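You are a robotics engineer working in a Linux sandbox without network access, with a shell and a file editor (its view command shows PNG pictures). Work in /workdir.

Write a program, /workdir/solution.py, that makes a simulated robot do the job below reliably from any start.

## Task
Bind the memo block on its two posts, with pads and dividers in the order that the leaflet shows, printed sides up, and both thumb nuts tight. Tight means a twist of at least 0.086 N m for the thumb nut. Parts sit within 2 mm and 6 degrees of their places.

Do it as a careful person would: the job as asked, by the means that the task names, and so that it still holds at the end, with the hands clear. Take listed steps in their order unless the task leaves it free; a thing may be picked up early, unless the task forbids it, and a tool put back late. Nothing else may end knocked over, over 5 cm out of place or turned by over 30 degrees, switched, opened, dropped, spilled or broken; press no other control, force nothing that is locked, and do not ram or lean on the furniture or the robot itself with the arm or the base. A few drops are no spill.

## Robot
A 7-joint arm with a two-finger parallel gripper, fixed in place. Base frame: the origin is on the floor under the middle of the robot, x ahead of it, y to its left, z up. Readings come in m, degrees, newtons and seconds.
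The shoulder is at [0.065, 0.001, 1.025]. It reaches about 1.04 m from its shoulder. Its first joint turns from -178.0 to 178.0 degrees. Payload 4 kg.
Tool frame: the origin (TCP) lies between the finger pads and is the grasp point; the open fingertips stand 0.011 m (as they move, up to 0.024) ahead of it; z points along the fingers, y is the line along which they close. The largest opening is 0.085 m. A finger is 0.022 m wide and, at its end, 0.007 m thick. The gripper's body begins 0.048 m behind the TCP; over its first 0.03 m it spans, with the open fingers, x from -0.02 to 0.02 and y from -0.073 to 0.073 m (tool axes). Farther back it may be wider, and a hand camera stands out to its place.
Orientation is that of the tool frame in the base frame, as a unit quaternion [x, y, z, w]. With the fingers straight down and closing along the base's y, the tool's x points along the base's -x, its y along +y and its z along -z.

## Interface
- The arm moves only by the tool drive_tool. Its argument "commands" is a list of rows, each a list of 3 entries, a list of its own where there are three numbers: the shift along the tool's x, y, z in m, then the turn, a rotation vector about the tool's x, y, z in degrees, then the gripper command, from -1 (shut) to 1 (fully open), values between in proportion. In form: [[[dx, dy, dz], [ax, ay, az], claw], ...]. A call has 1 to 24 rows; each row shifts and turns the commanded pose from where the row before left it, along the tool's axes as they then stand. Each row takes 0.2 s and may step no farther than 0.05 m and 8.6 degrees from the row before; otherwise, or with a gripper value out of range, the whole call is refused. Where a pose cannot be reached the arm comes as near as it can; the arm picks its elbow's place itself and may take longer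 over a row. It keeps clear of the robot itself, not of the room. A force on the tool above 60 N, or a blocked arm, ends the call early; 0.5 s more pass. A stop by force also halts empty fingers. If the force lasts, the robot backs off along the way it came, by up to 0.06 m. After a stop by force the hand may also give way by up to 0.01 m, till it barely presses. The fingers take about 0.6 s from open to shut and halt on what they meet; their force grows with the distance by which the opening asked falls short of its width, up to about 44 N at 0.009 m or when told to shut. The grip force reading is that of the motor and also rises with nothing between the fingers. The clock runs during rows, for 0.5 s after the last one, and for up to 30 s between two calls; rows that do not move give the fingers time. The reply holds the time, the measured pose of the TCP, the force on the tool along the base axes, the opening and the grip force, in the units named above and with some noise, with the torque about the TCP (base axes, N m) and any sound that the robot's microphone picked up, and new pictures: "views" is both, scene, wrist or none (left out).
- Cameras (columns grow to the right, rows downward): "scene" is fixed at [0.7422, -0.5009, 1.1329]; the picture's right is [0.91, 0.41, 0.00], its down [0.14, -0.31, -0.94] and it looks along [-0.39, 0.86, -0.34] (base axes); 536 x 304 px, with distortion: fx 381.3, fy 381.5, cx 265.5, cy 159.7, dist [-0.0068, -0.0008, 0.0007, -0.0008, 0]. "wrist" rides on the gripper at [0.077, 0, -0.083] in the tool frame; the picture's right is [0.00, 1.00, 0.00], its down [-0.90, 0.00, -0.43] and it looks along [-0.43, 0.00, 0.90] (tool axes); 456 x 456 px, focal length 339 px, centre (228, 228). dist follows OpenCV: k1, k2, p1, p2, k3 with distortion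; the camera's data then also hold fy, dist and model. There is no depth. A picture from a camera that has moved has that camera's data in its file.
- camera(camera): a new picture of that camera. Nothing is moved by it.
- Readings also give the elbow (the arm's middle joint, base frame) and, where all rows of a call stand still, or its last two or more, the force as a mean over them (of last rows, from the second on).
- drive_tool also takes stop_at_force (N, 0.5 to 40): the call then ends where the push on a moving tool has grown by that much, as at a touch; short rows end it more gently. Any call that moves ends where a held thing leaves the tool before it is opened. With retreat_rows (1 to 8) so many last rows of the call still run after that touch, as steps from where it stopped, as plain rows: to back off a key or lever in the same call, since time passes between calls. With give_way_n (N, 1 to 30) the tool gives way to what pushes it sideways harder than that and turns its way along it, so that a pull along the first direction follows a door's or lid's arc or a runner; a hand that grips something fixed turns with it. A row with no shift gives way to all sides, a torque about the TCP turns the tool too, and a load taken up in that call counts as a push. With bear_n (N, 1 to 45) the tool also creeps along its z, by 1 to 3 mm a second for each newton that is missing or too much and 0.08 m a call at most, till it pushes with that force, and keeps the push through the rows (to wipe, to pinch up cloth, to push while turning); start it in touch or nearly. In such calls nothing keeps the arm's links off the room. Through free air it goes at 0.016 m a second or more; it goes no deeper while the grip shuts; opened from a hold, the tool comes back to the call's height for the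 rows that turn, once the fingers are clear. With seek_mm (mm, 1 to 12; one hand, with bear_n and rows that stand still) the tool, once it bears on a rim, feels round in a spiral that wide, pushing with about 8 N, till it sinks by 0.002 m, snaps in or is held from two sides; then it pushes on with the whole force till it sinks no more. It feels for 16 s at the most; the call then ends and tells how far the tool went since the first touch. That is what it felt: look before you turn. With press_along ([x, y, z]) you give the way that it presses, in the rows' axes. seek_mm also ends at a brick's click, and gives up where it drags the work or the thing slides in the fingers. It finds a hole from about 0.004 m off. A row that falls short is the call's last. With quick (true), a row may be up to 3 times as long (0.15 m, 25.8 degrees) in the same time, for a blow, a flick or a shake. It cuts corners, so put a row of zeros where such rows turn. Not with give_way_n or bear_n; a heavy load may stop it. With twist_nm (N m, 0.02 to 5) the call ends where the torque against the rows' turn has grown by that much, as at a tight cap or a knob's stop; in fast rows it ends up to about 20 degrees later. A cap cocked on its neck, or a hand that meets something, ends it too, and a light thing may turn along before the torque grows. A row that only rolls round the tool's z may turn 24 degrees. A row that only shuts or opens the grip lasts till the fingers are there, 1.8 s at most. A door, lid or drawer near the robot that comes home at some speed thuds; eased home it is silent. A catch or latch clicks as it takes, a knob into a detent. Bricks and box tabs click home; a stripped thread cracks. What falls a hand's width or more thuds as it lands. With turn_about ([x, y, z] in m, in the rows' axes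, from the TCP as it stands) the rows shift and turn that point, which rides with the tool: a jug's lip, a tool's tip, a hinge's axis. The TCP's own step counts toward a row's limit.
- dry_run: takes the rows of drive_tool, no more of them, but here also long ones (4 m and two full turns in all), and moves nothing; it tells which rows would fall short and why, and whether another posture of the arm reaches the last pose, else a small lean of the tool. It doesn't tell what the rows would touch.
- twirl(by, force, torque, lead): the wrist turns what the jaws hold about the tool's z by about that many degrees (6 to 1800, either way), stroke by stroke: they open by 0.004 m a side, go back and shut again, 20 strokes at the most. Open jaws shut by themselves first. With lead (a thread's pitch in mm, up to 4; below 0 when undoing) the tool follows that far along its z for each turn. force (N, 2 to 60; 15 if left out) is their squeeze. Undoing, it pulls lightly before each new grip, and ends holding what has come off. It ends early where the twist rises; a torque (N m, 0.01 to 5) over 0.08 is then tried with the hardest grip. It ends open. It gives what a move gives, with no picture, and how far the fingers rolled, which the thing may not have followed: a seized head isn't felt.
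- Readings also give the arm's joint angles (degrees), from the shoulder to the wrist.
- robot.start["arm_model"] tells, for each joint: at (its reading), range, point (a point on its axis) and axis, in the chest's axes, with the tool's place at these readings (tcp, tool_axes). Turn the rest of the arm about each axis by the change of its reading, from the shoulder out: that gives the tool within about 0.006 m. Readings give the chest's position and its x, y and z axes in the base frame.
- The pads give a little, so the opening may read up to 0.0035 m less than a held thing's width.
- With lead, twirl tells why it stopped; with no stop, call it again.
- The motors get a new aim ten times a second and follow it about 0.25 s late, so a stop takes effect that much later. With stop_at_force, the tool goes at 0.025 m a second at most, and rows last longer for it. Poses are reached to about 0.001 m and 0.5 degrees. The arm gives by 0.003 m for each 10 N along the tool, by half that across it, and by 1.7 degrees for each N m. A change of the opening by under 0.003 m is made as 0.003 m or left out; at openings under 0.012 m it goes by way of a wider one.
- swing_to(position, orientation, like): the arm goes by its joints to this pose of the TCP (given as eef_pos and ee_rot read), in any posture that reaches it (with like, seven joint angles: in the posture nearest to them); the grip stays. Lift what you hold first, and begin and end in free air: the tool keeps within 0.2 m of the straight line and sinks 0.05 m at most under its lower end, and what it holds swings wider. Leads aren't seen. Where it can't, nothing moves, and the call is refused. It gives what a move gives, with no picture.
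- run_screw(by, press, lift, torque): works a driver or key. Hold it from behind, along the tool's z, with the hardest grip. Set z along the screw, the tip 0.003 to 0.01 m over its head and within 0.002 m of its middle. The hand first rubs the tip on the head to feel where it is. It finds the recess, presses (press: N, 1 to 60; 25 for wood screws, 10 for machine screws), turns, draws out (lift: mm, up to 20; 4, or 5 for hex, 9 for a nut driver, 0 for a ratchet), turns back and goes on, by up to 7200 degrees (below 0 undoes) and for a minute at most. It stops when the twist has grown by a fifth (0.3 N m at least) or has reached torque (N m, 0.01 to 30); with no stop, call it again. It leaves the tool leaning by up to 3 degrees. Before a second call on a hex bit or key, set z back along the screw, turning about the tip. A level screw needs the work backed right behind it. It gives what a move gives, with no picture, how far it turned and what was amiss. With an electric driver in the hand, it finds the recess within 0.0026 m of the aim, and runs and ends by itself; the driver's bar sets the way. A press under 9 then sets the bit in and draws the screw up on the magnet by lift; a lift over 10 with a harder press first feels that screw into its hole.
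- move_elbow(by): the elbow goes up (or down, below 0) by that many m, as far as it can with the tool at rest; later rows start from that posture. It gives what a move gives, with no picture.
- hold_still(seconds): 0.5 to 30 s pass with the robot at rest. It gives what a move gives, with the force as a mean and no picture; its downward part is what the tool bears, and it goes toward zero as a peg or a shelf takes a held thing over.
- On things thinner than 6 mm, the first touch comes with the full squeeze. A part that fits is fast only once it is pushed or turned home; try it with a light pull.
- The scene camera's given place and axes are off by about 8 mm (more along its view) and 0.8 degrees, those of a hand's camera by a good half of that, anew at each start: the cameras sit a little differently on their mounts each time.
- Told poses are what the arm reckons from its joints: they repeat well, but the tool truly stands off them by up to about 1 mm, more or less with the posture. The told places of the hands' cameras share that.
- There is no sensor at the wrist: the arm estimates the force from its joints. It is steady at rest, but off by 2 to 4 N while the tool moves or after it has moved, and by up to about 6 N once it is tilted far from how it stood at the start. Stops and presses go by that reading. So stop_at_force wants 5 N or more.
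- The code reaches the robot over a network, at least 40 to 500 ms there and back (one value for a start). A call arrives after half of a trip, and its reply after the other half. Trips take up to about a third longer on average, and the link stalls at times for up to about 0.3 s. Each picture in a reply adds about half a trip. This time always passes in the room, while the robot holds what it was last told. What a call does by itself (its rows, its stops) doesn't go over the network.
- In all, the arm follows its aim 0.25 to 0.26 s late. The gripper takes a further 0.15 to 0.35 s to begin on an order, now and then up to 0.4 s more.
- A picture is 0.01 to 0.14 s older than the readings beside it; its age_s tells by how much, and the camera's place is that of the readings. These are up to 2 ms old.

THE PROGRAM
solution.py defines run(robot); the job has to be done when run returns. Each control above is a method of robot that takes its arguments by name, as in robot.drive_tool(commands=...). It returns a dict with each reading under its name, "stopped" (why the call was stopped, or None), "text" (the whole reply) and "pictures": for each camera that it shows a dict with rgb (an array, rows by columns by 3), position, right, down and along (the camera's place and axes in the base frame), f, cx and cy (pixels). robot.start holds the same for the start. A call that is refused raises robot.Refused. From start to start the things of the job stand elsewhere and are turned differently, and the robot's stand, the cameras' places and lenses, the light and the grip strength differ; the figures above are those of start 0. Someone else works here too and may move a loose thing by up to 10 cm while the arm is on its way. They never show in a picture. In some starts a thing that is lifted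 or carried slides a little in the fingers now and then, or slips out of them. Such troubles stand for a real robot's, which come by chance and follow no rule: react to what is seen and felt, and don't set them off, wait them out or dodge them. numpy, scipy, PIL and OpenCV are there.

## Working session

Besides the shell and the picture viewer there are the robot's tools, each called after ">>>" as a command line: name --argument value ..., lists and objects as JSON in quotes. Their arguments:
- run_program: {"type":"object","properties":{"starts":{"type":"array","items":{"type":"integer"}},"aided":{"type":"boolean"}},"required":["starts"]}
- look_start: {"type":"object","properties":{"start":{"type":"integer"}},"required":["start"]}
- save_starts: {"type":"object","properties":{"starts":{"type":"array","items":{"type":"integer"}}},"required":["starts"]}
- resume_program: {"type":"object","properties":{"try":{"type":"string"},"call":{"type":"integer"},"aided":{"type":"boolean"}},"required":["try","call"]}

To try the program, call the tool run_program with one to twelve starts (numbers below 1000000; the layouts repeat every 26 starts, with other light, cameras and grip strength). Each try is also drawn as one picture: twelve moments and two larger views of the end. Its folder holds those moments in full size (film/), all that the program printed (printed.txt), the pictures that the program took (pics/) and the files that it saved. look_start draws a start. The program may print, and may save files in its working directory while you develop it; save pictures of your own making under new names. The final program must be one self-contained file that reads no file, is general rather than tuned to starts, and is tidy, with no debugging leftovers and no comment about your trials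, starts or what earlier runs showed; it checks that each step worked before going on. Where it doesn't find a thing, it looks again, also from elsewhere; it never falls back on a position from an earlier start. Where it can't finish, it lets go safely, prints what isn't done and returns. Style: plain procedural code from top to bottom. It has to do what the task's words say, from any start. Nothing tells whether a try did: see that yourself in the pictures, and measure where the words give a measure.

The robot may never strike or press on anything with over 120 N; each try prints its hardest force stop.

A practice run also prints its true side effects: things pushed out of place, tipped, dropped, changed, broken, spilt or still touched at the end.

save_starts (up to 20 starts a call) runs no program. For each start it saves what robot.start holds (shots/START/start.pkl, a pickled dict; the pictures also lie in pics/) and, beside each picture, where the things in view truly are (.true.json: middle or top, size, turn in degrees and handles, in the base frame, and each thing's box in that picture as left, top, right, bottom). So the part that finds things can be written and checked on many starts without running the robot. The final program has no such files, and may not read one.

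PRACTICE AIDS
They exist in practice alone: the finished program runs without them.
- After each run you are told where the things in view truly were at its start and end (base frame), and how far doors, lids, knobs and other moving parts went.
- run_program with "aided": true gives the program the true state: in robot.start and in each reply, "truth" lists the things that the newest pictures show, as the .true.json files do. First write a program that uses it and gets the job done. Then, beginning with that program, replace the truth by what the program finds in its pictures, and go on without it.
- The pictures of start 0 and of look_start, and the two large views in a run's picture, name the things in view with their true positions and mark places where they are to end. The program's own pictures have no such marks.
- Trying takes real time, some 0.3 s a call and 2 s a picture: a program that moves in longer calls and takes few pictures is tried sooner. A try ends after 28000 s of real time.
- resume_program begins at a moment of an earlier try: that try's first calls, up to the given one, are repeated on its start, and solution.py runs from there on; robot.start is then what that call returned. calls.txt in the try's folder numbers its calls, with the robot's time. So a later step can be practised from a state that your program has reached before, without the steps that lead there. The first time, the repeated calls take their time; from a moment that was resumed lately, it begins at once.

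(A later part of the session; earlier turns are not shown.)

>>> run_program --starts '[149,150,155,157,158,159,160,161]'

```text
start 149: the program ran to its end; ended at 225 s after 122 calls; force stops 0; side effects: none; picture: runs/046_start149/film.png
truly, at the start (base frame, m): memo block base middle [0.411, 0.363, 0.773], turned -75.0 degrees; blue paper pad middle [0.286, 0.508, 0.754], turned -88.0 degrees; purple tab divider middle [0.568, 0.243, 0.754], turned -46.0 degrees; green paper pad middle [0.068, 0.449, 0.753], turned 111.0 degrees; teal tab divider middle [0.246, 0.573, 0.754], turned -49.0 degrees; yellow paper pad middle [0.477, 0.046, 0.753], turned 53.0 degrees; red tab divider middle [0.106, 0.452, 0.758], turned -49.0 degrees; orange paper pad middle [0.207, 0.667, 0.754], turned -105.0 degrees; white tab divider middle [0.672, 0.135, 0.754], turned -46.0 degrees; pink paper pad middle [0.22, 0.33, 0.742], turned 111.0 degrees; floral memo cover middle [0.68, 0.058, 0.754], turned -35.0 degrees; brass binding strip middle [0.542, 0.01, 0.754], turned -46.0 degrees; thumb nut middle [0.734, 0.264, 0.746], turned 128.0 degrees; thumb nut middle [0.382, 0.07, 0.746], turned 37.0 degrees; pad board middle [0.13, 0.572, 0.746], turned -49.0 degrees
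truly, at the end (base frame, m): memo block base middle [0.411, 0.363, 0.773], turned -75.0 degrees; blue paper pad middle [0.413, 0.363, 0.768], turned -75.0 degrees; purple tab divider middle [0.568, 0.243, 0.754], turned -46.0 degrees; green paper pad middle [0.068, 0.449, 0.753], turned 111.0 degrees; teal tab divider middle [0.246, 0.573, 0.754], turned -49.0 degrees; yellow paper pad middle [0.477, 0.046, 0.753], turned 53.0 degrees; red tab divider middle [0.106, 0.452, 0.758], turned -49.0 degrees; orange paper pad middle [0.207, 0.667, 0.754], turned -105.0 degrees; white tab divider middle [0.672, 0.135, 0.754], turned -46.0 degrees; pink paper pad middle [0.22, 0.33, 0.742], turned 111.0 degrees; floral memo cover middle [0.68, 0.058, 0.754], turned -35.0 degrees; brass binding strip middle [0.542, 0.01, 0.754], turned -46.0 degrees; thumb nut middle [0.734, 0.264, 0.746], turned 128.0 degrees; thumb nut middle [0.382, 0.07, 0.746], turned 37.0 degrees; cover board middle [0.556, 0.128, 0.746], turned -46.0 degrees; memo block leaflet middle [0.572, 0.503, 0.873], turned -44.0 degrees
 + POST_TOP + 0.03 and may_be(job, part, T, views, hidden):
                                                                           ~~~~~~^^^^^^^^^^^^^^^^^^^^^^^^^^^^^
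  File "solution.py", line 2018, in g
    try: r=f(*a,**k)
           ~^^^^^^^^
  File "solution.py", line 901, in may_be
    others += [job.base.pose] * (bool(job.stack) and on_base(job, T))
              ~~~~~~~~~~~~~~~~^~~~~~~~~~~~~~~~~~~~~~~~~~~~~~~~~~~~~~~
TypeError: can't multiply sequence by non-int of type 'numpy.bool'

stack 1 nuts 0 views 28 cpu 41

start 150: the program ran to its end; ended at 121 s after 66 calls; force stops 0; side effects: none; picture: runs/046_start150/film.png
truly, at the start (base frame, m): memo block base middle [0.542, 0.441, 0.773], turned 72.0 degrees; blue paper pad middle [0.424, 0.552, 0.756], turned 110.0 degrees; purple tab divider middle [0.734, 0.278, 0.754], turned -48.0 degrees; green paper pad middle [0.246, 0.514, 0.757], turned 170.0 degrees; teal tab divider middle [0.417, 0.613, 0.754], turned -44.0 degrees; yellow paper pad middle [0.657, 0.05, 0.753], turned -68.0 degrees; red tab divider middle [0.289, 0.481, 0.754], turned -44.0 degrees; orange paper pad middle [0.4, 0.699, 0.753], turned 47.0 degrees; white tab divider middle [0.834, 0.166, 0.754], turned -48.0 degrees; pink paper pad middle [0.355, 0.414, 0.752], turned 154.0 degrees; floral memo cover middle [0.873, 0.127, 0.756], turned 33.0 degrees; brass binding strip middle [0.7, 0.046, 0.754], turned -48.0 degrees; thumb nut middle [0.573, 0.29, 0.746], turned -7.0 degrees; thumb nut middle [0.443, 0.252, 0.746], turned 164.0 degrees
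truly, at the end (base frame, m): memo block base middle [0.542, 0.441, 0.773], turned 72.0 degrees; blue paper pad middle [0.54, 0.441, 0.768], turned 72.0 degrees; purple tab divider middle [0.734, 0.278, 0.754], turned -48.0 degrees; green paper pad middle [0.246, 0.514, 0.757], turned 170.0 degrees; teal tab divider middle [0.417, 0.613, 0.754], turned -44.0 degrees; yellow paper pad middle [0.657, 0.05, 0.753], turned -68.0 degrees; red tab divider middle [0.289, 0.481, 0.754], turned -44.0 degrees; orange paper pad middle [0.4, 0.699, 0.753], turned 47.0 degrees; white tab divider middle [0.834, 0.166, 0.754], turned -48.0 degrees; pink paper pad middle [0.355, 0.414, 0.752], turned 154.0 degrees; floral memo cover middle [0.873, 0.127, 0.756], turned 33.0 degrees; brass binding strip middle [0.7, 0.046, 0.754], turned -48.0 degrees; thumb nut middle [0.573, 0.29, 0.746], turned -7.0 degrees; thumb nut middle [0.443, 0.252, 0.746], turned 164.0 degrees; cover board middle [0.718, 0.163, 0.746], turned -48.0 degrees; memo block leaflet middle [0.72, 0.561, 0.873], turned -46.0 degrees
 + POST_TOP + 0.03 and may_be(job, part, T, views, hidden):
                                                                           ~~~~~~^^^^^^^^^^^^^^^^^^^^^^^^^^^^^
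  File "solution.py", line 2018, in g
    try: r=f(*a,**k)
           ~^^^^^^^^
  File "solution.py", line 901, in may_be
    others += [job.base.pose] * (bool(job.stack) and on_base(job, T))
              ~~~~~~~~~~~~~~~~^~~~~~~~~~~~~~~~~~~~~~~~~~~~~~~~~~~~~~~
TypeError: can't multiply sequence by non-int of type 'numpy.bool'

stack 1 nuts 0 views 17 cpu 23

start 155: the program ran to its end; ended at 151 s after 80 calls; force stops 0; side effects: none; picture: runs/046_start155/film.png
truly, at the start (base frame, m): memo block base middle [0.472, 0.457, 0.773], turned -19.0 degrees; blue paper pad middle [0.378, 0.306, 0.742], turned 139.0 degrees; purple tab divider middle [0.637, 0.304, 0.754], turned -46.0 degrees; green paper pad middle [0.339, 0.565, 0.757], turned 109.0 degrees; teal tab divider middle [0.35, 0.584, 0.754], turned -46.0 degrees; yellow paper pad middle [0.588, 0.288, 0.754], turned 72.0 degrees; red tab divider middle [0.218, 0.455, 0.754], turned -46.0 degrees; orange paper pad middle [0.26, 0.743, 0.751], turned 159.0 degrees; white tab divider middle [0.742, 0.197, 0.754], turned -46.0 degrees; pink paper pad middle [0.132, 0.681, 0.752], turned -32.0 degrees; floral memo cover middle [0.681, 0.269, 0.756], turned -72.0 degrees; brass binding strip middle [0.614, 0.071, 0.754], turned -46.0 degrees; thumb nut middle [0.528, 0.104, 0.752], turned -161.0 degrees; thumb nut middle [0.877, 0.259, 0.746], turned 40.0 degrees; cover board middle [0.627, 0.189, 0.746], turned -46.0 degrees
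truly, at the end (base frame, m): memo block base middle [0.472, 0.457, 0.773], turned -19.0 degrees; blue paper pad middle [0.473, 0.46, 0.768], turned -19.0 degrees; purple tab divider middle [0.637, 0.304, 0.754], turned -46.0 degrees; green paper pad middle [0.339, 0.565, 0.757], turned 109.0 degrees; teal tab divider middle [0.35, 0.584, 0.754], turned -46.0 degrees; yellow paper pad middle [0.588, 0.288, 0.754], turned 72.0 degrees; red tab divider middle [0.218, 0.455, 0.754], turned -46.0 degrees; orange paper pad middle [0.26, 0.743, 0.751], turned 159.0 degrees; white tab divider middle [0.742, 0.197, 0.754], turned -46.0 degrees; pink paper pad middle [0.132, 0.681, 0.752], turned -32.0 degrees; floral memo cover middle [0.681, 0.269, 0.756], turned -72.0 degrees; brass binding strip middle [0.614, 0.071, 0.754], turned -46.0 degrees; thumb nut middle [0.528, 0.104, 0.752], turned -161.0 degrees; thumb nut middle [0.877, 0.259, 0.746], turned 40.0 degrees; cover board middle [0.627, 0.189, 0.746], turned -46.0 degrees; memo block leaflet middle [0.658, 0.555, 0.873], turned -44.0 degrees
 + POST_TOP + 0.03 and may_be(job, part, T, views, hidden):
                                                                           ~~~~~~^^^^^^^^^^^^^^^^^^^^^^^^^^^^^
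  File "solution.py", line 2018, in g
    try: r=f(*a,**k)
           ~^^^^^^^^
  File "solution.py", line 901, in may_be
    others += [job.base.pose] * (bool(job.stack) and on_base(job, T))
              ~~~~~~~~~~~~~~~~^~~~~~~~~~~~~~~~~~~~~~~~~~~~~~~~~~~~~~~
TypeError: can't multiply sequence by non-int of type 'numpy.bool'

stack 1 nuts 0 views 17 cpu 20

start 157: the program ran to its end; ended at 156 s after 79 calls; force stops 0; side effects: none; picture: runs/046_start157/film.png
truly, at the start (base frame, m): memo block base middle [0.453, 0.47, 0.773], turned 84.0 degrees; blue paper pad middle [0.334, 0.578, 0.755], turned -45.0 degrees; purple tab divider middle [0.695, 0.31, 0.754], turned -42.0 degrees; green paper pad middle [0.087, 0.645, 0.75], turned -57.0 degrees; teal tab divider middle [0.397, 0.64, 0.754], turned -45.0 degrees; yellow paper pad middle [0.566, 0.366, 0.742], turned -75.0 degrees; red tab divider middle [0.267, 0.51, 0.754], turned -45.0 degrees; orange paper pad middle [0.33, 0.779, 0.75], turned -11.0 degrees; white tab divider middle [0.807, 0.21, 0.754], turned -42.0 degrees; pink paper pad middle [0.221, 0.554, 0.757], turned 99.0 degrees; floral memo cover middle [0.792, 0.055, 0.749], turned 142.0 degrees; brass binding strip middle [0.688, 0.076, 0.754], turned -42.0 degrees; thumb nut middle [0.592, 0.094, 0.748], turned 3.0 degrees; thumb nut middle [0.466, 0.301, 0.746], turned 152.0 degrees; cover board middle [0.693, 0.194, 0.746], turned -42.0 degrees; memo block leaflet middle [0.695, 0.581, 0.873], turned -48.0 degrees
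truly, at the end (base frame, m): memo block base middle [0.453, 0.47, 0.773], turned 84.0 degrees; blue paper pad middle [0.451, 0.47, 0.768], turned 84.0 degrees; purple tab divider middle [0.695, 0.31, 0.754], turned -42.0 degrees; green paper pad middle [0.087, 0.645, 0.75], turned -57.0 degrees; teal tab divider middle [0.397, 0.64, 0.754], turned -45.0 degrees; yellow paper pad middle [0.566, 0.366, 0.742], turned -75.0 degrees; red tab divider middle [0.267, 0.51, 0.754], turned -45.0 degrees; orange paper pad middle [0.33, 0.779, 0.75], turned -11.0 degrees; white tab divider middle [0.807, 0.21, 0.754], turned -42.0 degrees; pink paper pad middle [0.221, 0.554, 0.757], turned 99.0 degrees; floral memo cover middle [0.792, 0.055, 0.749], turned 142.0 degrees; brass binding strip middle [0.688, 0.076, 0.754], turned -42.0 degrees; thumb nut middle [0.592, 0.094, 0.748], turned 3.0 degrees; thumb nut middle [0.466, 0.301, 0.746], turned 152.0 degrees; cover board middle [0.693, 0.194, 0.746], turned -42.0 degrees; memo block leaflet middle [0.695, 0.581, 0.873], turned -48.0 degrees
 + POST_TOP + 0.03 and may_be(job, part, T, views, hidden):
                                                                           ~~~~~~^^^^^^^^^^^^^^^^^^^^^^^^^^^^^
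  File "solution.py", line 2018, in g
    try: r=f(*a,**k)
           ~^^^^^^^^
  File "solution.py", line 901, in may_be
    others += [job.base.pose] * (bool(job.stack) and on_base(job, T))
              ~~~~~~~~~~~~~~~~^~~~~~~~~~~~~~~~~~~~~~~~~~~~~~~~~~~~~~~
TypeError: can't multiply sequence by non-int of type 'numpy.bool'

stack 1 nuts 0 views 17 cpu 26

start 158: the program ran to its end; ended at 151 s after 87 calls; force stops 0; side effects: none; picture: runs/046_start158/film.png
truly, at the start (base frame, m): memo block base middle [0.403, 0.354, 0.773], turned 68.0 degrees; blue paper pad middle [0.289, 0.397, 0.745], turned -129.0 degrees; purple tab divider middle [0.64, 0.255, 0.754], turned -45.0 degrees; green paper pad middle [0.151, 0.465, 0.757], turned -91.0 degrees; teal tab divider middle [0.326, 0.569, 0.754], turned -45.0 degrees; yellow paper pad middle [0.706, -0.013, 0.751], turned 169.0 degrees; red tab divider middle [0.196, 0.439, 0.754], turned -45.0 degrees; orange paper pad middle [0.27, 0.685, 0.751], turned -141.0 degrees; white tab divider middle [0.746, 0.149, 0.754], turned -45.0 degrees; pink paper pad middle [0.051, 0.612, 0.752], turned 98.0 degrees; floral memo cover middle [0.815, 0.131, 0.754], turned -153.0 degrees; brass binding strip middle [0.618, 0.022, 0.754], turned -45.0 degrees; thumb nut middle [0.403, 0.154, 0.746], turned 1.0 degrees; thumb nut middle [0.441, 0.232, 0.746], turned 124.0 degrees; pad board middle [0.211, 0.56, 0.746], turned -45.0 degrees
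truly, at the end (base frame, m): memo block base middle [0.403, 0.354, 0.773], turned 68.0 degrees; blue paper pad middle [0.401, 0.355, 0.768], turned 69.0 degrees; purple tab divider middle [0.64, 0.255, 0.754], turned -45.0 degrees; green paper pad middle [0.151, 0.465, 0.757], turned -91.0 degrees; teal tab divider middle [0.326, 0.569, 0.754], turned -45.0 degrees; yellow paper pad middle [0.706, -0.013, 0.751], turned 169.0 degrees; red tab divider middle [0.196, 0.439, 0.754], turned -45.0 degrees; orange paper pad middle [0.27, 0.685, 0.751], turned -141.0 degrees; white tab divider middle [0.746, 0.149, 0.754], turned -45.0 degrees; pink paper pad middle [0.051, 0.612, 0.752], turned 98.0 degrees; floral memo cover middle [0.815, 0.131, 0.754], turned -153.0 degrees; brass binding strip middle [0.618, 0.022, 0.754], turned -45.0 degrees; thumb nut middle [0.403, 0.154, 0.746], turned 1.0 degrees; thumb nut middle [0.441, 0.232, 0.746], turned 124.0 degrees; cover board middle [0.631, 0.14, 0.746], turned -45.0 degrees; memo block leaflet middle [0.563, 0.569, 0.873], turned -46.0 degrees
 + POST_TOP + 0.03 and may_be(job, part, T, views, hidden):
                                                                           ~~~~~~^^^^^^^^^^^^^^^^^^^^^^^^^^^^^
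  File "solution.py", line 2018, in g
    try: r=f(*a,**k)
           ~^^^^^^^^
  File "solution.py", line 901, in may_be
    others += [job.base.pose] * (bool(job.stack) and on_base(job, T))
              ~~~~~~~~~~~~~~~~^~~~~~~~~~~~~~~~~~~~~~~~~~~~~~~~~~~~~~~
TypeError: can't multiply sequence by non-int of type 'numpy.bool'

stack 1 nuts 0 views 21 cpu 26

start 159: the program ran to its end; ended at 127 s after 67 calls; force stops 0; side effects: none; picture: runs/046_start159/film.png
truly, at the start (base frame, m): memo block base middle [0.359, 0.461, 0.773], turned -15.0 degrees; blue paper pad middle [0.051, 0.624, 0.753], turned 57.0 degrees; purple tab divider middle [0.564, 0.312, 0.754], turned -41.0 degrees; green paper pad middle [-0.011, 0.737, 0.746], turned 55.0 degrees; teal tab divider middle [0.253, 0.653, 0.754], turned -46.0 degrees; yellow paper pad middle [0.72, 0.248, 0.753], turned 17.0 degrees; red tab divider middle [0.122, 0.524, 0.754], turned -46.0 degrees; orange paper pad middle [0.184, 0.792, 0.75], turned -87.0 degrees; white tab divider middle [0.677, 0.214, 0.754], turned -41.0 degrees; pink paper pad middle [0.105, 0.457, 0.746], turned 132.0 degrees; floral memo cover middle [0.546, 0.093, 0.756], turned 72.0 degrees; brass binding strip middle [0.559, 0.078, 0.754], turned -41.0 degrees; thumb nut middle [0.419, 0.317, 0.746], turned -107.0 degrees; thumb nut middle [0.253, 0.392, 0.746], turned 178.0 degrees; pad board middle [0.138, 0.645, 0.746], turned -46.0 degrees; memo block leaflet middle [0.509, 0.635, 0.873], turned -45.0 degrees
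truly, at the end (base frame, m): memo block base middle [0.359, 0.461, 0.773], turned -15.0 degrees; blue paper pad middle [0.36, 0.464, 0.768], turned -14.0 degrees; purple tab divider middle [0.564, 0.312, 0.754], turned -41.0 degrees; green paper pad middle [-0.011, 0.737, 0.746], turned 55.0 degrees; teal tab divider middle [0.253, 0.653, 0.754], turned -46.0 degrees; yellow paper pad middle [0.72, 0.248, 0.753], turned 17.0 degrees; red tab divider middle [0.122, 0.524, 0.754], turned -46.0 degrees; orange paper pad middle [0.184, 0.792, 0.75], turned -87.0 degrees; white tab divider middle [0.677, 0.214, 0.754], turned -41.0 degrees; pink paper pad middle [0.105, 0.457, 0.746], turned 132.0 degrees; floral memo cover middle [0.546, 0.093, 0.756], turned 72.0 degrees; brass binding strip middle [0.559, 0.078, 0.754], turned -41.0 degrees; thumb nut middle [0.419, 0.317, 0.746], turned -107.0 degrees; thumb nut middle [0.253, 0.392, 0.746], turned 178.0 degrees; cover board middle [0.563, 0.196, 0.746], turned -41.0 degrees; memo block leaflet middle [0.509, 0.635, 0.873], turned -45.0 degrees
 + POST_TOP + 0.03 and may_be(job, part, T, views, hidden):
                                                                           ~~~~~~^^^^^^^^^^^^^^^^^^^^^^^^^^^^^
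  File "solution.py", line 2018, in g
    try: r=f(*a,**k)
           ~^^^^^^^^
  File "solution.py", line 901, in may_be
    others += [job.base.pose] * (bool(job.stack) and on_base(job, T))
              ~~~~~~~~~~~~~~~~^~~~~~~~~~~~~~~~~~~~~~~~~~~~~~~~~~~~~~~
TypeError: can't multiply sequence by non-int of type 'numpy.bool'

stack 1 nuts 0 views 17 cpu 23

start 160: the program ran to its end; ended at 154 s after 85 calls; force stops 0; side effects: none; picture: runs/046_start160/film.png
truly, at the start (base frame, m): memo block base middle [0.383, 0.407, 0.773], turned 120.0 degrees; blue paper pad middle [0.135, 0.458, 0.757], turned 71.0 degrees; purple tab divider middle [0.61, 0.267, 0.754], turned -46.0 degrees; green paper pad middle [0.26, 0.551, 0.756], turned -82.0 degrees; teal tab divider middle [0.292, 0.595, 0.754], turned -46.0 degrees; yellow paper pad middle [0.582, 0.044, 0.757], turned -168.0 degrees; red tab divider middle [0.16, 0.467, 0.754], turned -46.0 degrees; orange paper pad middle [0.238, 0.766, 0.746], turned 68.0 degrees; white tab divider middle [0.714, 0.16, 0.754], turned -41.0 degrees; pink paper pad middle [0.048, 0.699, 0.75], turned -56.0 degrees; floral memo cover middle [0.755, 0.208, 0.75], turned 158.0 degrees; brass binding strip middle [0.583, 0.035, 0.754], turned -47.0 degrees; thumb nut middle [0.353, 0.276, 0.746], turned 153.0 degrees; thumb nut middle [0.466, 0.32, 0.746], turned 5.0 degrees; pad board middle [0.177, 0.588, 0.746], turned -46.0 degrees
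truly, at the end (base frame, m): memo block base middle [0.383, 0.407, 0.773], turned 120.0 degrees; blue paper pad middle [0.382, 0.406, 0.768], turned 121.0 degrees; purple tab divider middle [0.61, 0.267, 0.754], turned -46.0 degrees; green paper pad middle [0.26, 0.551, 0.756], turned -82.0 degrees; teal tab divider middle [0.292, 0.595, 0.754], turned -46.0 degrees; yellow paper pad middle [0.582, 0.044, 0.757], turned -168.0 degrees; red tab divider middle [0.16, 0.467, 0.754], turned -46.0 degrees; orange paper pad middle [0.238, 0.766, 0.746], turned 68.0 degrees; white tab divider middle [0.714, 0.16, 0.754], turned -41.0 degrees; pink paper pad middle [0.048, 0.699, 0.75], turned -56.0 degrees; floral memo cover middle [0.755, 0.208, 0.75], turned 158.0 degrees; brass binding strip middle [0.583, 0.035, 0.754], turned -47.0 degrees; thumb nut middle [0.353, 0.276, 0.746], turned 153.0 degrees; thumb nut middle [0.466, 0.32, 0.746], turned 5.0 degrees; cover board middle [0.598, 0.152, 0.746], turned -46.0 degrees; memo block leaflet middle [0.568, 0.569, 0.873], turned -45.0 degrees
 + POST_TOP + 0.03 and may_be(job, part, T, views, hidden):
                                                                           ~~~~~~^^^^^^^^^^^^^^^^^^^^^^^^^^^^^
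  File "solution.py", line 2018, in g
    try: r=f(*a,**k)
           ~^^^^^^^^
  File "solution.py", line 901, in may_be
    others += [job.base.pose] * (bool(job.stack) and on_base(job, T))
              ~~~~~~~~~~~~~~~~^~~~~~~~~~~~~~~~~~~~~~~~~~~~~~~~~~~~~~~
TypeError: can't multiply sequence by non-int of type 'numpy.bool'

stack 1 nuts 0 views 17 cpu 23

start 161: the program ran to its end; ended at 228 s after 122 calls; force stops 1, the hardest at 60 N; side effects: none; picture: runs/046_start161/film.png
truly, at the start (base frame, m): memo block base middle [0.375, 0.285, 0.773], turned 3.0 degrees; blue paper pad middle [0.201, 0.334, 0.751], turned -129.0 degrees; purple tab divider middle [0.574, 0.237, 0.754], turned -46.0 degrees; green paper pad middle [0.025, 0.597, 0.75], turned 15.0 degrees; teal tab divider middle [0.291, 0.534, 0.754], turned -45.0 degrees; yellow paper pad middle [0.597, -0.053, 0.751], turned -160.0 degrees; red tab divider middle [0.161, 0.404, 0.754], turned -45.0 degrees; orange paper pad middle [0.329, 0.717, 0.742], turned -86.0 degrees; white tab divider middle [0.679, 0.13, 0.754], turned -46.0 degrees; pink paper pad middle [0.287, 0.523, 0.757], turned 168.0 degrees; floral memo cover middle [0.538, 0.012, 0.756], turned -151.0 degrees; brass binding strip middle [0.549, 0.004, 0.754], turned -46.0 degrees; thumb nut middle [0.498, 0.334, 0.746], turned -64.0 degrees; thumb nut middle [0.495, 0.171, 0.752], turned -129.0 degrees; cover board middle [0.563, 0.122, 0.746], turned -46.0 degrees; memo block leaflet middle [0.576, 0.48, 0.873], turned -45.0 degrees
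truly, at the end (base frame, m): memo block base middle [0.375, 0.285, 0.773], turned 3.0 degrees; blue paper pad middle [0.375, 0.287, 0.768], turned 3.0 degrees; purple tab divider middle [0.574, 0.237, 0.754], turned -46.0 degrees; green paper pad middle [0.025, 0.597, 0.75], turned 15.0 degrees; teal tab divider middle [0.291, 0.534, 0.754], turned -45.0 degrees; yellow paper pad middle [0.597, -0.053, 0.751], turned -160.0 degrees; red tab divider middle [0.161, 0.404, 0.754], turned -45.0 degrees; orange paper pad middle [0.329, 0.717, 0.742], turned -86.0 degrees; white tab divider middle [0.679, 0.13, 0.754], turned -46.0 degrees; pink paper pad middle [0.287, 0.523, 0.757], turned 168.0 degrees; floral memo cover middle [0.538, 0.012, 0.756], turned -151.0 degrees; brass binding strip middle [0.549, 0.004, 0.754], turned -46.0 degrees; thumb nut middle [0.498, 0.334, 0.746], turned -64.0 degrees; thumb nut middle [0.495, 0.171, 0.752], turned -129.0 degrees; cover board middle [0.563, 0.122, 0.746], turned -46.0 degrees; memo block leaflet middle [0.576, 0.48, 0.873], turned -45.0 degrees
 + POST_TOP + 0.03 and may_be(job, part, T, views, hidden):
                                                                           ~~~~~~^^^^^^^^^^^^^^^^^^^^^^^^^^^^^
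  File "solution.py", line 2018, in g
    try: r=f(*a,**k)
           ~^^^^^^^^
  File "solution.py", line 901, in may_be
    others += [job.base.pose] * (bool(job.stack) and on_base(job, T))
              ~~~~~~~~~~~~~~~~^~~~~~~~~~~~~~~~~~~~~~~~~~~~~~~~~~~~~~~
TypeError: can't multiply sequence by non-int of type 'numpy.bool'

stack 1 nuts 0 views 26 cpu 37
```

```bash
cd /workdir && grep -n "\] \* (" src/[a-s]_*.py; grep -n "\] \* [a-z]" src/[a-s]_*.py; cat src/i_scene.py; N=40 ./show.sh 161 149
```

```text
src/f_shapes.py:9:    points = start + np.linspace(0, 1, count + 2)[1:-1, None] * (end - start)
src/f_shapes.py:36:    parts = [make_thing(colour, [colour] + ['brass'] * (colour == 'yellow'), (0.12, 0.052, 0.004), holes) for colour in PADS]
src/f_shapes.py:37:    parts += [make_thing(colour, [colour] + ['glare'] * (colour == 'white'), (0.12, 0.052, 0.002), holes, tab=tab)
src/h_find.py:60:    score = peak * slope[:, 6:-6] * (0.1 + inner) * (1.25 - outer) / (1 + (offsets[6:-6] / reach) ** 2)
src/i_scene.py:171:    return boxes + [box_of(job.base, job.base.pose), *stack_boxes(job)] * (thing.pose is not None or bool(thing.shades))
src/i_scene.py:194:    others += [job.base.pose] * (bool(job.stack) and on_base(job, T))
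src/j_plan.py:139:    ahead, across = unit(hover[:3, 0] * (1, 1, 0)), unit(hover[:3, 1] * (1, 1, 0))
src/j_plan.py:170:    poses = [T @ inverse(grip) for T in [seat] + [half_turned(seat)] * (thing.name == 'strip')]
src/j_plan.py:295:    unroll = Rotation.align_vectors([job.grip[:3, 2] * (1, 0, 1)], [job.grip[:3, 2]])[0].as_matrix()
src/j_plan.py:346:        spots = [behind + aside * unit(thing.pose[:3, 2] * (1, 1, 0)) for aside in (0, 0.006, 0.012)]
src/k_steps.py:360:    starts = [flat, shifted(seat, 0.006 * UP), seat @ pose((0, 0.001, 0.007), turn('x', 15))] * (part.name != 'strip')
src/k_steps.py:373:    higher = np.sign(part.pose[2, 0] * (part.pose[:3, 0] @ job.base.pose[:3, 0]))
src/e_cam.py:37:    return normal @ baseline / size, A[:3, 3] + depth[:, None] * ray_a
src/h_find.py:53:    lines = pixels[:, None] + offsets[:, None] * across[:, None]
src/h_find.py:96:            step = step - np.linalg.solve(slopes.T @ (trust[:, None] * slopes) + prior, slopes.T @ (trust * error) + prior @ step)
src/h_find.py:166:        flat = (solid - solid[:, 2:] * sight / sight[2])[:, :2]
src/i_scene.py:99:    return post_boxes(job) + [apply(job.base.pose, box)] * bool(job.stack)
src/i_scene.py:258:    T, share = max((settle_pose(nut, start, views, hidden, UPRIGHT) for start in [T] + [old] * bool(unmoved)), key=lambda entry: entry[1])
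src/i_scene.py:277:                        for start in [T] + [old] * bool(unmoved)), key=lambda entry: entry[1])
src/i_scene.py:292:    T = max((fit(thing, start, views, hidden, FREE if is_nut else slack_for(thing, FREE), 0.003) for start in [thing.pose] + [earlier] * is_nut),
src/j_plan.py:185:    slant, drop = abs(np.tan(np.radians(skew))), thing.half[1] * abs(np.sin(np.radians(roll)))
src/j_plan.py:186:    width = 2 * thing.half[1] * np.hypot(1, slant) + 0.012 * slant
src/j_plan.py:199:            moves = shifts[:, None, None] * thing.pose[:3, 0] - wanted * up
src/j_plan.py:385:    for pushing in [True] * leans(thing) + [False]:


# ---------------------------------------------------------------- the scene

def table_bearing(picture):
    """The direction of the green table, from the scene camera's picture."""
    view = make_view(picture, FULL_GAP)
    red, blue, level = np.moveaxis(log_colours(view), 2, 0)
    points = grid((0.9, 0.9), 0.01) + TABLE_Z * UP
    green = sample(((red < -0.06) & (blue < -0.06) & (level > 3.5)).astype(np.float32), project(view, points)) > 0.5
    spots = points[green & (abs(np.linalg.norm(points[..., :2], axis=2) - 0.6) < 0.3)]
    return np.percentile(heading((spots - SHOULDER).T), [4, 96]).mean()


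def find_leaflet(job, views, pairs):
    """The leaflet is the leaning plane with the most spots on it."""
    spots = np.vstack([places[abs(miss) < 1.5 * MM] for miss, places in (crossing(pair, job.mount) for pair in pairs)])
    spots = spots[spots[:, 2] > job.table_z + 0.04]
    if len(spots) < 15:
        return False
    threes = spots[np.random.default_rng(0).integers(len(spots), size=(400, 3))]
    normals = unit(np.cross(threes[:, 1] - threes[:, 0], threes[:, 2] - threes[:, 0]))
    on_plane = abs(np.einsum('kij,kj->ki', spots - threes[:, :1], normals)) < 3 * MM
    spots = spots[on_plane[np.argmax(on_plane.sum(axis=1) * (abs(abs(normals[:, 2]) - 0.5) < 0.3))]]
    normal = np.linalg.svd(spots - spots.mean(axis=0), full_matrices=False)[2][2]
    normal *= np.sign(normal[2])
    across = unit(np.cross(UP, normal))
    plane, points = pose(spots.mean(axis=0), np.c_[across, np.cross(normal, across), normal]), grid((0.4, 0.32), 0.004)
    paper, seen = mosaic(views, apply(plane, points), [lambda v: odds_of(v, job.leaflet.colours)])
    score, T = search(job.leaflet, points, (paper - 0.3) * seen, -paper, yaws=[0])
    job.leaflet.pose, share = fit(job.leaflet, plane @ T, views, first_miss=0.012)
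    return score > 0.1 and share > 0.4


def read_order(job, view):
    """The pads and dividers in the order of the leaflet's steps 2 to 10, each of which draws its part above the rest."""
    tints = log_colours(view)[..., :2].copy()
    paper = np.median(sample(tints, project(view, apply(job.leaflet.pose, grid((0.07, 0.006), 0.002) + [0.1, 0.135, 0]))), axis=(0, 1))
    drawn = []
    for cell in range(1, 10):
        patch = grid((0.02, 0.004), 0.001) + [0.0804 * (cell % 5 - 2) + 0.001, 0.081 - 0.0875 * (cell // 5), 0]
        drawn.append(np.median(sample(tints, project(view, apply(job.leaflet.pose, patch))), axis=(0, 1)) - paper)
    names = [*PADS, *TAB_MIDDLES]
    known = np.array([np.subtract(COLOURS[name][2], COLOURS['white'][2])[:2] for name in names])
    misfit = np.linalg.norm(np.array(drawn)[:, None] - known, axis=2)
    return [names[k] for k in linear_sum_assignment(misfit ** 2)[1]]


def map_table(job, views):
    """Finds the green table and the two boards on it, and lays a grid over it and its surroundings."""
    points = grid((0.7, 0.7), 0.004) + SHOULDER * [1, 1, 0] + 0.55 * toward(job.bearing) + job.table_z * UP
    layers = [lambda v, c=c: odds_of(v, c) for c in ([LABELS.index('table')], [LABELS.index('grey')], SHEET_COLOURS)]
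    green, grey, other, seen = mosaic(views, points, layers, [leaflet_box(job)])
    patches = cv2.morphologyEx((green > 0.6).astype(np.uint8), cv2.MORPH_OPEN, np.ones((3, 3)))
    count, numbers, stats, _ = cv2.connectedComponentsWithStats(patches)
    large = np.isin(numbers, [k for k in range(1, count) if stats[k, cv2.CC_STAT_AREA] > 300])
    spots, open_to_boards = [points[large]], seen & (cv2.distanceTransform((~large).astype(np.uint8), cv2.DIST_L2, 5) < 75)
    job.boards = []
    for _ in range(2):
        board = make_thing('board', ['grey'], (0.286, 0.264, BOARD_HEIGHT))
        score, T = search(board, points + BOARD_HEIGHT * UP, (1.5 * grey + other - 0.5) * open_to_boards, 0.3 * green - grey)
        ways = [fit(board, T @ pose(np.zeros(3), turn('z', yaw)), views, [leaflet_box(job)], LEVEL, 0.012) for yaw in (0, 90)]
        board.pose, share = max(ways, key=lambda entry: entry[1])
        if score > 0.3 and share > 0.25:
            job.boards.append(board)
            spots.append(box_of(board, board.pose))
            open_to_boards &= (abs(apply(inverse(board.pose), points)[..., :2]) > board.half).any(axis=2)
    outline = cv2.convexHull(np.vstack(spots)[:, :2].astype(np.float32))[:, 0]
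    middle, half = (outline.max(axis=0) + outline.min(axis=0)) / 2, np.ptp(outline, axis=0) / 2 + 0.1
    job.points = grid(np.ceil(half / 0.002) * 0.002, 0.002) + [*middle, 0]
    job.on_table = cv2.fillConvexPoly(np.zeros(job.points.shape[:2], np.uint8),
                                      ((outline - job.points[0, 0, :2]) / 0.002).astype(np.int32), 1)
    job.inland = cv2.distanceTransform(job.on_table, cv2.DIST_L2, 5) * np.float32(0.002)
    beside = cv2.distanceTransform(1 - job.on_table, cv2.DIST_L2, 5) < 50
    job.near_table = np.maximum(job.on_table, 0.4 * beside).astype(np.float32)


def stack_height(job):
    return sum(part.thick for part in job.stack)


def free_posts(job):
    return [x for x in (-POST_X, POST_X) if x not in job.nuts_on]


def leaflet_box(job):
    return apply(job.leaflet.pose, corners_of((-0.216, -0.156, -0.03), (0.216, 0.156, 0.004)))


def post_boxes(job):
    """Boxes around the posts and the nuts that are on them."""
    sizes = [(x, 0.014, 0.015) if x in job.nuts_on else (x, 0.0035, 0.001) for x in (-POST_X, POST_X)]
    return [apply(job.base.pose, corners_of((x - half, POST_Y - half, stack_height(job)), (x + half, POST_Y + half, POST_TOP + above)))
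            for x, half, above in sizes]


def stack_boxes(job):
    box = corners_of((-0.062, -0.026, 0), (0.062, 0.03, stack_height(job) + MM))
    return post_boxes(job) + [apply(job.base.pose, box)] * bool(job.stack)


def scan(job, thing, views, height, hiders, near=None):
    """Where on the table the views show the thing best, as a score and a level pose. Other parts may cover some of it."""
    points, allowed = job.points + height * UP, job.near_table
    if near is not None:
        allowed = allowed * (np.linalg.norm((points - near)[..., :2], axis=2) < 0.13 + thing.half[0])
    others = [c for c in SHEET_COLOURS if c not in thing.colours]
    own, other, seen = mosaic(views, points, [lambda v: odds_of(v, thing.colours), lambda v: odds_of(v, others)], hiders)
    spots = cv2.erode(((own > 0.4) & (allowed > 0)).astype(np.uint8), np.ones((2, 2)))
    if spots.sum() < 20:
        return 0.0, None
    left, top, width, length = cv2.boundingRect(spots)
    area = np.s_[max(top - 40, 0):top + length + 40, max(left - 40, 0):left + width + 40]
    face = (1.5 * own + 0.65 * other - 0.5) * seen * allowed
    return search(thing, points[area], face[area], -2 * (own * job.near_table)[area])


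def scan_again(job, thing, views, hiders):
    """Scans for a loose thing near its old pose, or all over the table if it has none."""
    if thing.pose is None:
        return scan(job, thing, views, job.table_z + 0.014, hiders)
    return scan(job, thing, views, thing.pose[2, 3], hiders, thing.pose[:3, 3])


def right_way_round(thing, T, views, hiders):
    """The pose or its half turn, whichever has the holes where they show."""
    if not len(thing.holes):
        return T
    return max((T, half_turned(T)), key=lambda way: hole_evidence(thing, way, views, hiders))


def settle_pose(thing, T, views, hiders, slack):
    """Fits a thing from a rough pose."""
    T = fit(thing, T, views, hiders, slack, 0.004 if thing.name == 'nut' else 0.008, with_bores=False)[0]
    return fit(thing, right_way_round(thing, T, views, hiders), views, hiders, slack, 0.004)


def laid_flat(job, thing, T, views, hiders):
    """A thing that seems to lie about flat on the table, a board or its rails lies exactly so."""
    levels = job.table_z + np.array([0, BOARD_HEIGHT, BOARD_HEIGHT + RAIL_HEIGHT]) + thing.thick
    level = levels[np.argmin(abs(levels - T[2, 3]))]
    if angle_between(T[:3, 2], UP) > 3 or abs(max(T[2, 3], levels[0]) - level) > 1.5 * MM:
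        return T
    sight = T[:3, 3] - views[-1].camera[:3, 3]
    flat = pose(T[:3, 3] + sight * (level - T[2, 3]) / sight[2], turn('z', heading(T[:3, 0])))
    flat, share = fit(thing, flat, views, hiders, LEVEL, 0.003)
    return flat if T[2, 3] < levels[0] or share > fit(thing, T, views, hiders, FIXED, 0)[1] - 0.05 else T


def in_sight(thing, T, views, hiders=()):
    """The share of the thing's face that the views reach."""
    return mosaic(views, apply(T, grid(thing.half, thing.half[1] / 4)), [], hiders)[0].mean()


def on_base(job, T):
    return np.linalg.norm((T - job.base.pose)[:2, 3]) < 0.12 and T[2, 3] > job.base.pose[2, 3] + MM


def on_post(job, T):
    return any(np.linalg.norm((apply(job.base.pose, (x, POST_Y, 0)) - T[:3, 3])[:2]) < 0.006 for x in (-POST_X, POST_X))


def look_alikes(job, thing):
    """Boxes around what could be mistaken for the thing: the leaflet, things that share a colour with it, and the glossy base."""
    rivals = {'strip': ('yellow', 'cover', 'white', 'nut'), 'nut': ('yellow', 'orange', 'cover', 'white', 'strip', 'nut')}
    boxes = [box_of(other, other.pose) for other in job.loose
             if other is not thing and other.pose is not None and other.name in rivals.get(thing.name, ())]
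    boxes = [leaflet_box(job)] + [box + 0.003 * unit(box - box.mean(axis=0)) for box in boxes]
    if thing.pose is not None and on_base(job, thing.pose):
        return boxes + post_boxes(job)
    return boxes + [box_of(job.base, job.base.pose), *stack_boxes(job)] * (thing.pose is not None or bool(thing.shades))


def slack_for(thing, slack):
    """The narrow strip shows too little of its roll for a fit to go by, and a nut too little of its tilt."""
    return {'strip': (*slack[:3], 0.002, *slack[4:]), 'nut': UPRIGHT}.get(thing.name, slack)


def bears_marks(part, T, views, hiders):
    """Whether the views show what tells the part from others: the white divider's tab, the cover's flowers, or else its colour."""
    if part.name == 'white':
        return max(tab_share(part, T, way * part.tab, views, hiders) for way in (1, -1)) > 0.4
    if part.name == 'cover':
        return is_flowered(T, views, hiders)
    return face_share(part, T, views, part.colours, hiders) > 0.5


def may_be(job, part, T, views, hiders):
    """Whether it can be this part that lies there. In strong light any sheet may look white, so where another one is known to lie,
    or a close look has ruled the part out, its marks have to show."""
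    if face_share(part, T, views, part.colours, hiders, 0.95) < 0.08 or part.name == 'white' and is_flowered(T, views, hiders):
        return False
    others = [other.pose for other in job.loose if other is not part and other.pose is not None and other.name not in ('nut', 'strip')]
    others += [job.base.pose] * (bool(job.stack) and on_base(job, T))
    taken = [other for other in others if part.name in ('white', 'cover') and abs(other[:3, 0] @ T[:3, 0]) > 0.97] + part.ruled_out
    return all(np.linalg.norm((other - T)[:2, 3]) > 0.025 for other in taken) or bears_marks(part, T, views, hiders)


def is_mistaken(thing, views):
    """Whether close views of an uncovered thing show that it is another sheet than it was taken for."""
    if thing.name not in PADS:
        return thing.name == 'white' and not bears_marks(thing, thing.pose, views, ())
    own, *others = (face_share(thing, thing.pose, views[-1:], [LABELS.index(colour)]) for colour in (thing.name, *PADS))
    return max(others) > 2 * own + 0.1


def check_face(thing, view):
    """Finds out from a close view of an uncovered sheet which of its faces is up."""
    if thing.tab is not None:
        as_thought, mirrored = (tab_share(thing, thing.pose, way * thing.tab, [view], ()) for way in (1, -1))
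        turned = mirrored > 0.6 and as_thought < 0.2
    elif thing.name in PADS:
        turned = thing.upside_down == (lines_on(thing.pose, view) > 0.03)
    else:
        flowers = flowers_on(thing.pose, [view], ()) if thing.name == 'cover' else []
        turned = len(flowers) > 1 and thing.upside_down == any(flowers)
    if turned:
        turn_face(thing)


def may_be_hidden(part, T, views, hiders):
    """Whether a part that lies there, partly under others or washed out by the light, would explain what the views show."""
    own, covered, washed = (face_share(part, T, views, colours, hiders, 0.95)
                            for colours in (part.colours[:1], [*part.colours, *SHEET_COLOURS], [*part.colours, LABELS.index('glare')]))
    return 0.1 < own < 0.7 and covered > 0.85 or part.name in PADS and washed > 0.8


def locate_on_block(job, nut, view):
    """Where a nut stands on the stack, or None. It has the colours of the cover and the strip, so its round edge has to tell."""
    hidden, shifts = [box for x, box in zip((-POST_X, POST_X), post_boxes(job)) if x in job.nuts_on], grid((0.066, 0.034), MM)
    level = pose((*job.base.pose[:2, 3], nut.pose[2, 3]), job.base.pose[:3, :3])
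    scores = outline_scores(view, level, nut.rim, shifts, clear_of(view, hidden))
    peaks = scores == cv2.dilate(scores, np.ones((7, 7)))
    starts = [nut.pose] + [level @ pose(shift) for shift in shifts[peaks][np.argsort(-scores[peaks])[:8]]]
    T, share = max((fit(nut, start, [view], hidden, UPRIGHT, 0.002) for start in starts), key=lambda entry: entry[1])
    nut.share = share
    return T if share > 0.8 and in_sight(nut, T, [view], hidden) > 0.6 else None


def locate_nut(job, nut, views):
    """Where the views show a loose nut. Only a steep view tells well whether it lies on its side."""
    old, hidden = nut.pose, look_alikes(job, nut)
    if old is not None and on_base(job, old):
        return locate_on_block(job, nut, views[-1]) if in_sight(nut, old, views[-1:]) > 0.9 else old
    score, T = scan_again(job, nut, views, hidden)
    if score < 0.4:
        return None if old is not None and in_sight(nut, old, views, hidden) > 0.98 else old
    seen, unmoved = in_sight(nut, T, views, hidden), old is not None and np.linalg.norm((old - T)[:2, 3]) < 0.02
    if seen < (0.5 if old is None else 0.98):
        return old
    slant, view = min(((angle_between(view.camera[:3, 3] - T[:3, 3], UP) + 90 * (1 - in_sight(nut, T, [view], hidden)), view)
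                       for view in views), key=lambda entry: entry[0])
    if slant < 22 or not unmoved:
        wheel = side_pose(nut, np.array([*T[:2, 3], job.table_z + 0.015]), view, hidden)
        nut.on_side = wheel is not None
        if nut.on_side:
            return wheel
    T, share = max((settle_pose(nut, start, views, hidden, UPRIGHT) for start in [T] + [old] * bool(unmoved)), key=lambda entry: entry[1])
    nut.share = share
    upright = not nut.on_side and share > (0.5 if seen > 0.98 else 0.7) and 0.004 < T[2, 3] - job.table_z < 0.1
    return laid_flat(job, nut, T, views, hidden) if upright else old


def locate_part(job, part, views):
    """Where the views show a loose part. For the white divider and the cover, a place where their marks show comes first."""
    old, hidden, unmarked = part.pose, look_alikes(job, part), []
    expected = old is not None and in_sight(part, old, views, hidden) > 0.6
    for _ in range(4):
        score, T = scan_again(job, part, views, hidden)
        if score < (0.12 if expected or old is None else 0.55):
            break
        seen, unmoved = in_sight(part, T, views, hidden), old is not None and np.linalg.norm((old - T)[:2, 3]) < 0.02
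        if seen < 0.75 and unmoved:
            return old
        plain = face_share(part, T, views, part.colours, hidden) * seen > (0.45 if part.name == 'cover' else 0.65)
        T, share = max((settle_pose(part, start, views, hidden, slack_for(part, FREE if plain else NEARLY_LEVEL))
                        for start in [T] + [old] * bool(unmoved)), key=lambda entry: entry[1])
        part.share = share
        if share > 0.2 and T[2, 3] < job.base.pose[2, 3] + POST_TOP + 0.03 and may_be(job, part, T, views, hidden):
            unmarked.append(laid_flat(job, part, T, views, hidden))
            if unmoved or part.name not in ('white', 'cover') or bears_marks(part, T, views, hidden):
                return unmarked[-1]
        hidden.append(box_of(part, T))
    if unmarked:
        return unmarked[0]
    return None if expected and not may_be_hidden(part, old, views, look_alikes(job, part)) else old


def exact_pose(job, thing, earlier, views):
    """The pose of a loose thing from two close views. One view tells a nut's height only roughly, so its earlier pose is tried too."""
    hidden, is_nut = look_alikes(job, thing), thing.name == 'nut'
    T = max((fit(thing, start, views, hidden, FREE if is_nut else slack_for(thing, FREE), 0.003) for start in [thing.pose] + [earlier] * is_nut),
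            key=lambda entry: entry[1])[0]
    if is_nut and angle_between(T[:3, 2], UP) < 7:
        T = fit(thing, pose(T[:3, 3]), views, hidden, UPRIGHT, 0.003)[0]
    return laid_flat(job, thing, T, views, hidden)


def glimpse(job, thing, views):
    """Where a bit of the thing's colours peeps out, or else where it was last seen."""
    points = job.points + (job.table_z + 0.014) * UP
    own = mosaic(views, points, [lambda v: odds_of(v, thing.colours[:1])], look_alikes(job, thing))[0]
    own = cv2.GaussianBlur(own * job.on_table, (0, 0), 2)
    return points.reshape(-1, 3)[np.argmax(own)] if own.max() > 0.4 else thing.last_seen


def refresh(job, views):
    """Brings the poses of the loose things up to date. A pose holds if the views don't reach there; with None the thing has gone."""
    for thing in job.loose:
        thing.pose = (locate_nut if thing.name == 'nut' else locate_part)(job, thing, views)
        if thing.pose is not None:
            thing.last_seen = thing.pose[:3, 3]
        elif len(views) > 1:
            thing.last_seen = glimpse(job, thing, views)


def top_of_block(job):
    """The topmost sheet of the stack, or else the base, and its place in the base's axes."""
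    sheets = [part for part in job.stack if part.name != 'strip']
    return (sheets[-1], pose((0, POST_Y - HOLE_Y, sum(part.thick for part in sheets)))) if sheets else (job.base, np.eye(4))


def find_base(job, views, hiders=()):
    """Looks for the base in the views: by the topmost sheet on it, or else by its own outline and its posts."""
    hiders, (top, place) = [leaflet_box(job), *hiders], top_of_block(job)
    hiders += [box_of(board, board.pose) for board in job.boards if top is job.base]
    score, T = scan(job, top, views, job.table_z + BASE_HEIGHT + place[2, 3], hiders)
    if score < 0.3:
        return False
    T, share = settle_pose(top, T, views, hiders, LEVEL)
    posts = np.array([[(x, POST_Y, z) for z in np.linspace(0.015, POST_TOP, 12)] for x in (-POST_X, POST_X)])
    brass = [lambda view: odds_of(view, [LABELS.index(c) for c in ('brass', 'yellow', 'orange')])]
    T = max((T, half_turned(T)), key=lambda way: way[:3, 0] @ job.base.pose[:3, 0] if job.stack
            else mosaic(views, apply(way, posts), brass, hiders)[0].mean())
    job.base.pose = T @ inverse(place) if share > 0.4 else job.base.pose
    return share > 0.4


def refit_base(job, view, hiders):
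    """Tells whether the block stands about where it was thought to, and if so makes its pose exact by the free posts."""
    top, place = top_of_block(job)
    T, share = fit(top, job.base.pose @ place, [view], [*hiders, *post_boxes(job)], LEVEL, 0.004, with_bores=False)
    rough, shifts, clear = T @ inverse(place), grid((0.002, 0.002), 0.0001), clear_of(view, hiders)
    if share < 0.5:
        rough, share = fit(job.base, job.base.pose, [view], [*hiders, *stack_boxes(job)], LEVEL, 0.004)
    if share < 0.5 or np.linalg.norm(box_of(job.base, rough) - box_of(job.base, job.base.pose), axis=1).max() > 0.006:
        return False
    scores, length = [], min(POST_TOP - stack_height(job), 0.02)
    for tip in (rough @ pose((x, POST_Y, POST_TOP)) for x in free_posts(job)):
        near, around = (outline_scores(view, tip, post_outline(view, tip, length), spread * shifts, clear) for spread in (1, 4.5))
        if near.max() < 1.5 * np.median(around):
            return False
        scores.append(near - np.sum((shifts / 0.003) ** 2, axis=2))
    column = np.argmax(sum(score.max(axis=0) for score in scores))
    found = [shifts[np.argmax(score[:, column]), column] for score in scores]
    twist = (found[-1][1] - found[0][1]) / (2 * POST_X)
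    job.base.pose = rough @ pose(np.mean(found, axis=0) + (POST_Y * twist, 0, 0), turn('z', np.degrees(twist)))
    return True


== runs/046_start161
   73 v10  best_grasp blue -> plan(skew-20/20 spin0 lean14 shift34 depth3.5 cost11.3 roll147 INDIRECT) (201.3 332.9 752.7 y-129.0 t18.4) sh0.96
   80 v11  best_grasp blue -> plan(skew-28/12 spin0 lean14 shift22 depth4.2 cost10.4 roll148 INDIRECT) (201.2 333.1 753.0 y-129.0 t17.7) sh0.72
   94 v11  SHORT clock: 94.1|eef_pos: [0.188, 0.3152, 0.7682]|ee_rot: [-0.205, 0.969, 0.019, -0.138]|contact_force: [-0.5, 0.7, 12.8]|mean force: [-0.47, 0.67, 12.89]| wa
   95 v11  SHORT stopped in row 4: the held thing left the tool; the commanded pose is now the measured one want (188.4 314.6 799.9 y-155.4 t16.0) at (187.6 313.3 782.4 y
   98 v11  unearth blue
  102 v12  look_for -> True
  102 v12  unearth -> True
  106 v13  best_grasp blue -> plan(skew-12/8 spin0 lean14 shift38 depth4.1 cost9.2 roll146 INDIRECT) (209.7 325.6 747.1 y-140.5 t7.4) sh0.98
  106 v13  slide_free blue
  106 v13  plan_slide blue ->  (221.3 333.0 773.1 y20.3 t14.0)[81.91 37.3   0.  ]False
  114 v13  feel  -> 6.30m touch z775.2
  116 v13  SHORT stopped in row 7: the force on the tool passed its limit at 60 N (the readings are from after the stop); the commanded pose is now the measured one want 
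  118 v13  slide_free -> True
  124 v15  best_grasp blue -> plan(skew-28/0 spin180 lean14 shift-33 depth4.1 cost8.3 roll-55 INDIRECT) (226.6 334.5 746.5 y-140.8 t6.0) sh0.96
  128 v16  best_grasp blue -> plan(skew-28/0 spin0 lean14 shift-30 depth3.7 cost9.7 roll142 INDIRECT) (226.6 334.3 746.8 y-140.7 t6.4) sh0.93
  149 v16  SHORT clock: 148.8|eef_pos: [0.2497, 0.353, 0.7679]|ee_rot: [-0.104, 0.983, 0.03, -0.151]|contact_force: [2.6, 0.4, 12.5]|mean force: [2.67, 0.43, 12.63]|ft wa
  150 v16  SHORT stopped in row 3: the held thing left the tool; the commanded pose is now the measured one want (250.1 352.1 799.9 y-167.1 t17.7) at (250.2 349.8 779.0 y
  153 v16  unearth blue
  157 v17  look_for -> True
  157 v17  unearth -> True
  160 v18  best_grasp blue -> plan(skew0/4 spin180 lean14 shift-40 depth5.2 cost6.5 roll-38 INDIRECT) (225.9 335.1 747.4 y-152.7 t4.9) sh1.00
  160 v18  slide_free blue
  160 v18  plan_slide blue ->  (238.5 340.8 773.1 y18.7 t14.0)[35.53 18.38  0.  ]False
  169 v18  feel  -> 4.40m touch z774.6
  174 v18  slide_free -> True
  228 v26  Traceback (most recent call last):
TypeError: can't multiply sequence by non-int of type 'numpy.bool' 
..27
== runs/046_start149
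  103 v14  SHORT stopped in row 17: the held thing left the tool; the commanded pose is now the measured one want (379.8 313.6 855.5 y105.5 t13.5) at (379.2 314.0 855.6 y
  103 v14  hover_over_posts -> None
  106 v14  thread_on -> False
  106 v14  unearth blue
  108 v15  look_for -> True
  108 v15  unearth -> True
  112 v16  best_grasp blue -> plan(skew0/-8 spin0 lean14 shift0 depth1.3 cost9.4 roll-143 INDIRECT) (366.4 307.3 758.5 y-73.6 t34.9) sh0.99
  123 v17  best_grasp blue -> plan(skew0/4 spin180 lean14 shift4 depth1.4 cost9.3 roll-146 INDIRECT) (366.6 307.4 758.7 y106.4 t34.4) sh0.78
  135 v17  SHORT stopped in row 2: the held thing left the tool; the commanded pose is now the measured one want (356.6 308.2 776.6 y-80.9 t32.9) at (356.4 308.5 780.9 y-
  138 v17  unearth blue
  143 v18  look_for -> True
  143 v18  unearth -> True
  147 v19  best_grasp blue -> plan(skew0/-4 spin0 lean14 shift0 depth1.3 cost9.3 roll-146 INDIRECT) (365.6 306.6 758.2 y-74.1 t33.7) sh0.95
  147 v19  slide_free blue
  147 v19  plan_slide blue ->  (387.6 229.7 778.2 y15.9 t0.0)[-10.97  38.47   0.  ]True
  161 v19  slide_free -> True
  164 v20  best_grasp blue -> None (352.8 317.5 744.9 y-70.3 t0.0) sh0.98
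  164 v20  slide_free blue
  164 v20  plan_slide blue ->  (360.7 309.3 770.8 y2.3 t14.0)[ 13.5  -37.65   0.  ]False
  170 v20  feel  -> 4.50m touch z771.0
  174 v20  slide_free -> True
  225 v28  Traceback (most recent call last):
TypeError: can't multiply sequence by non-int of type 'numpy.bool' 
..23
```

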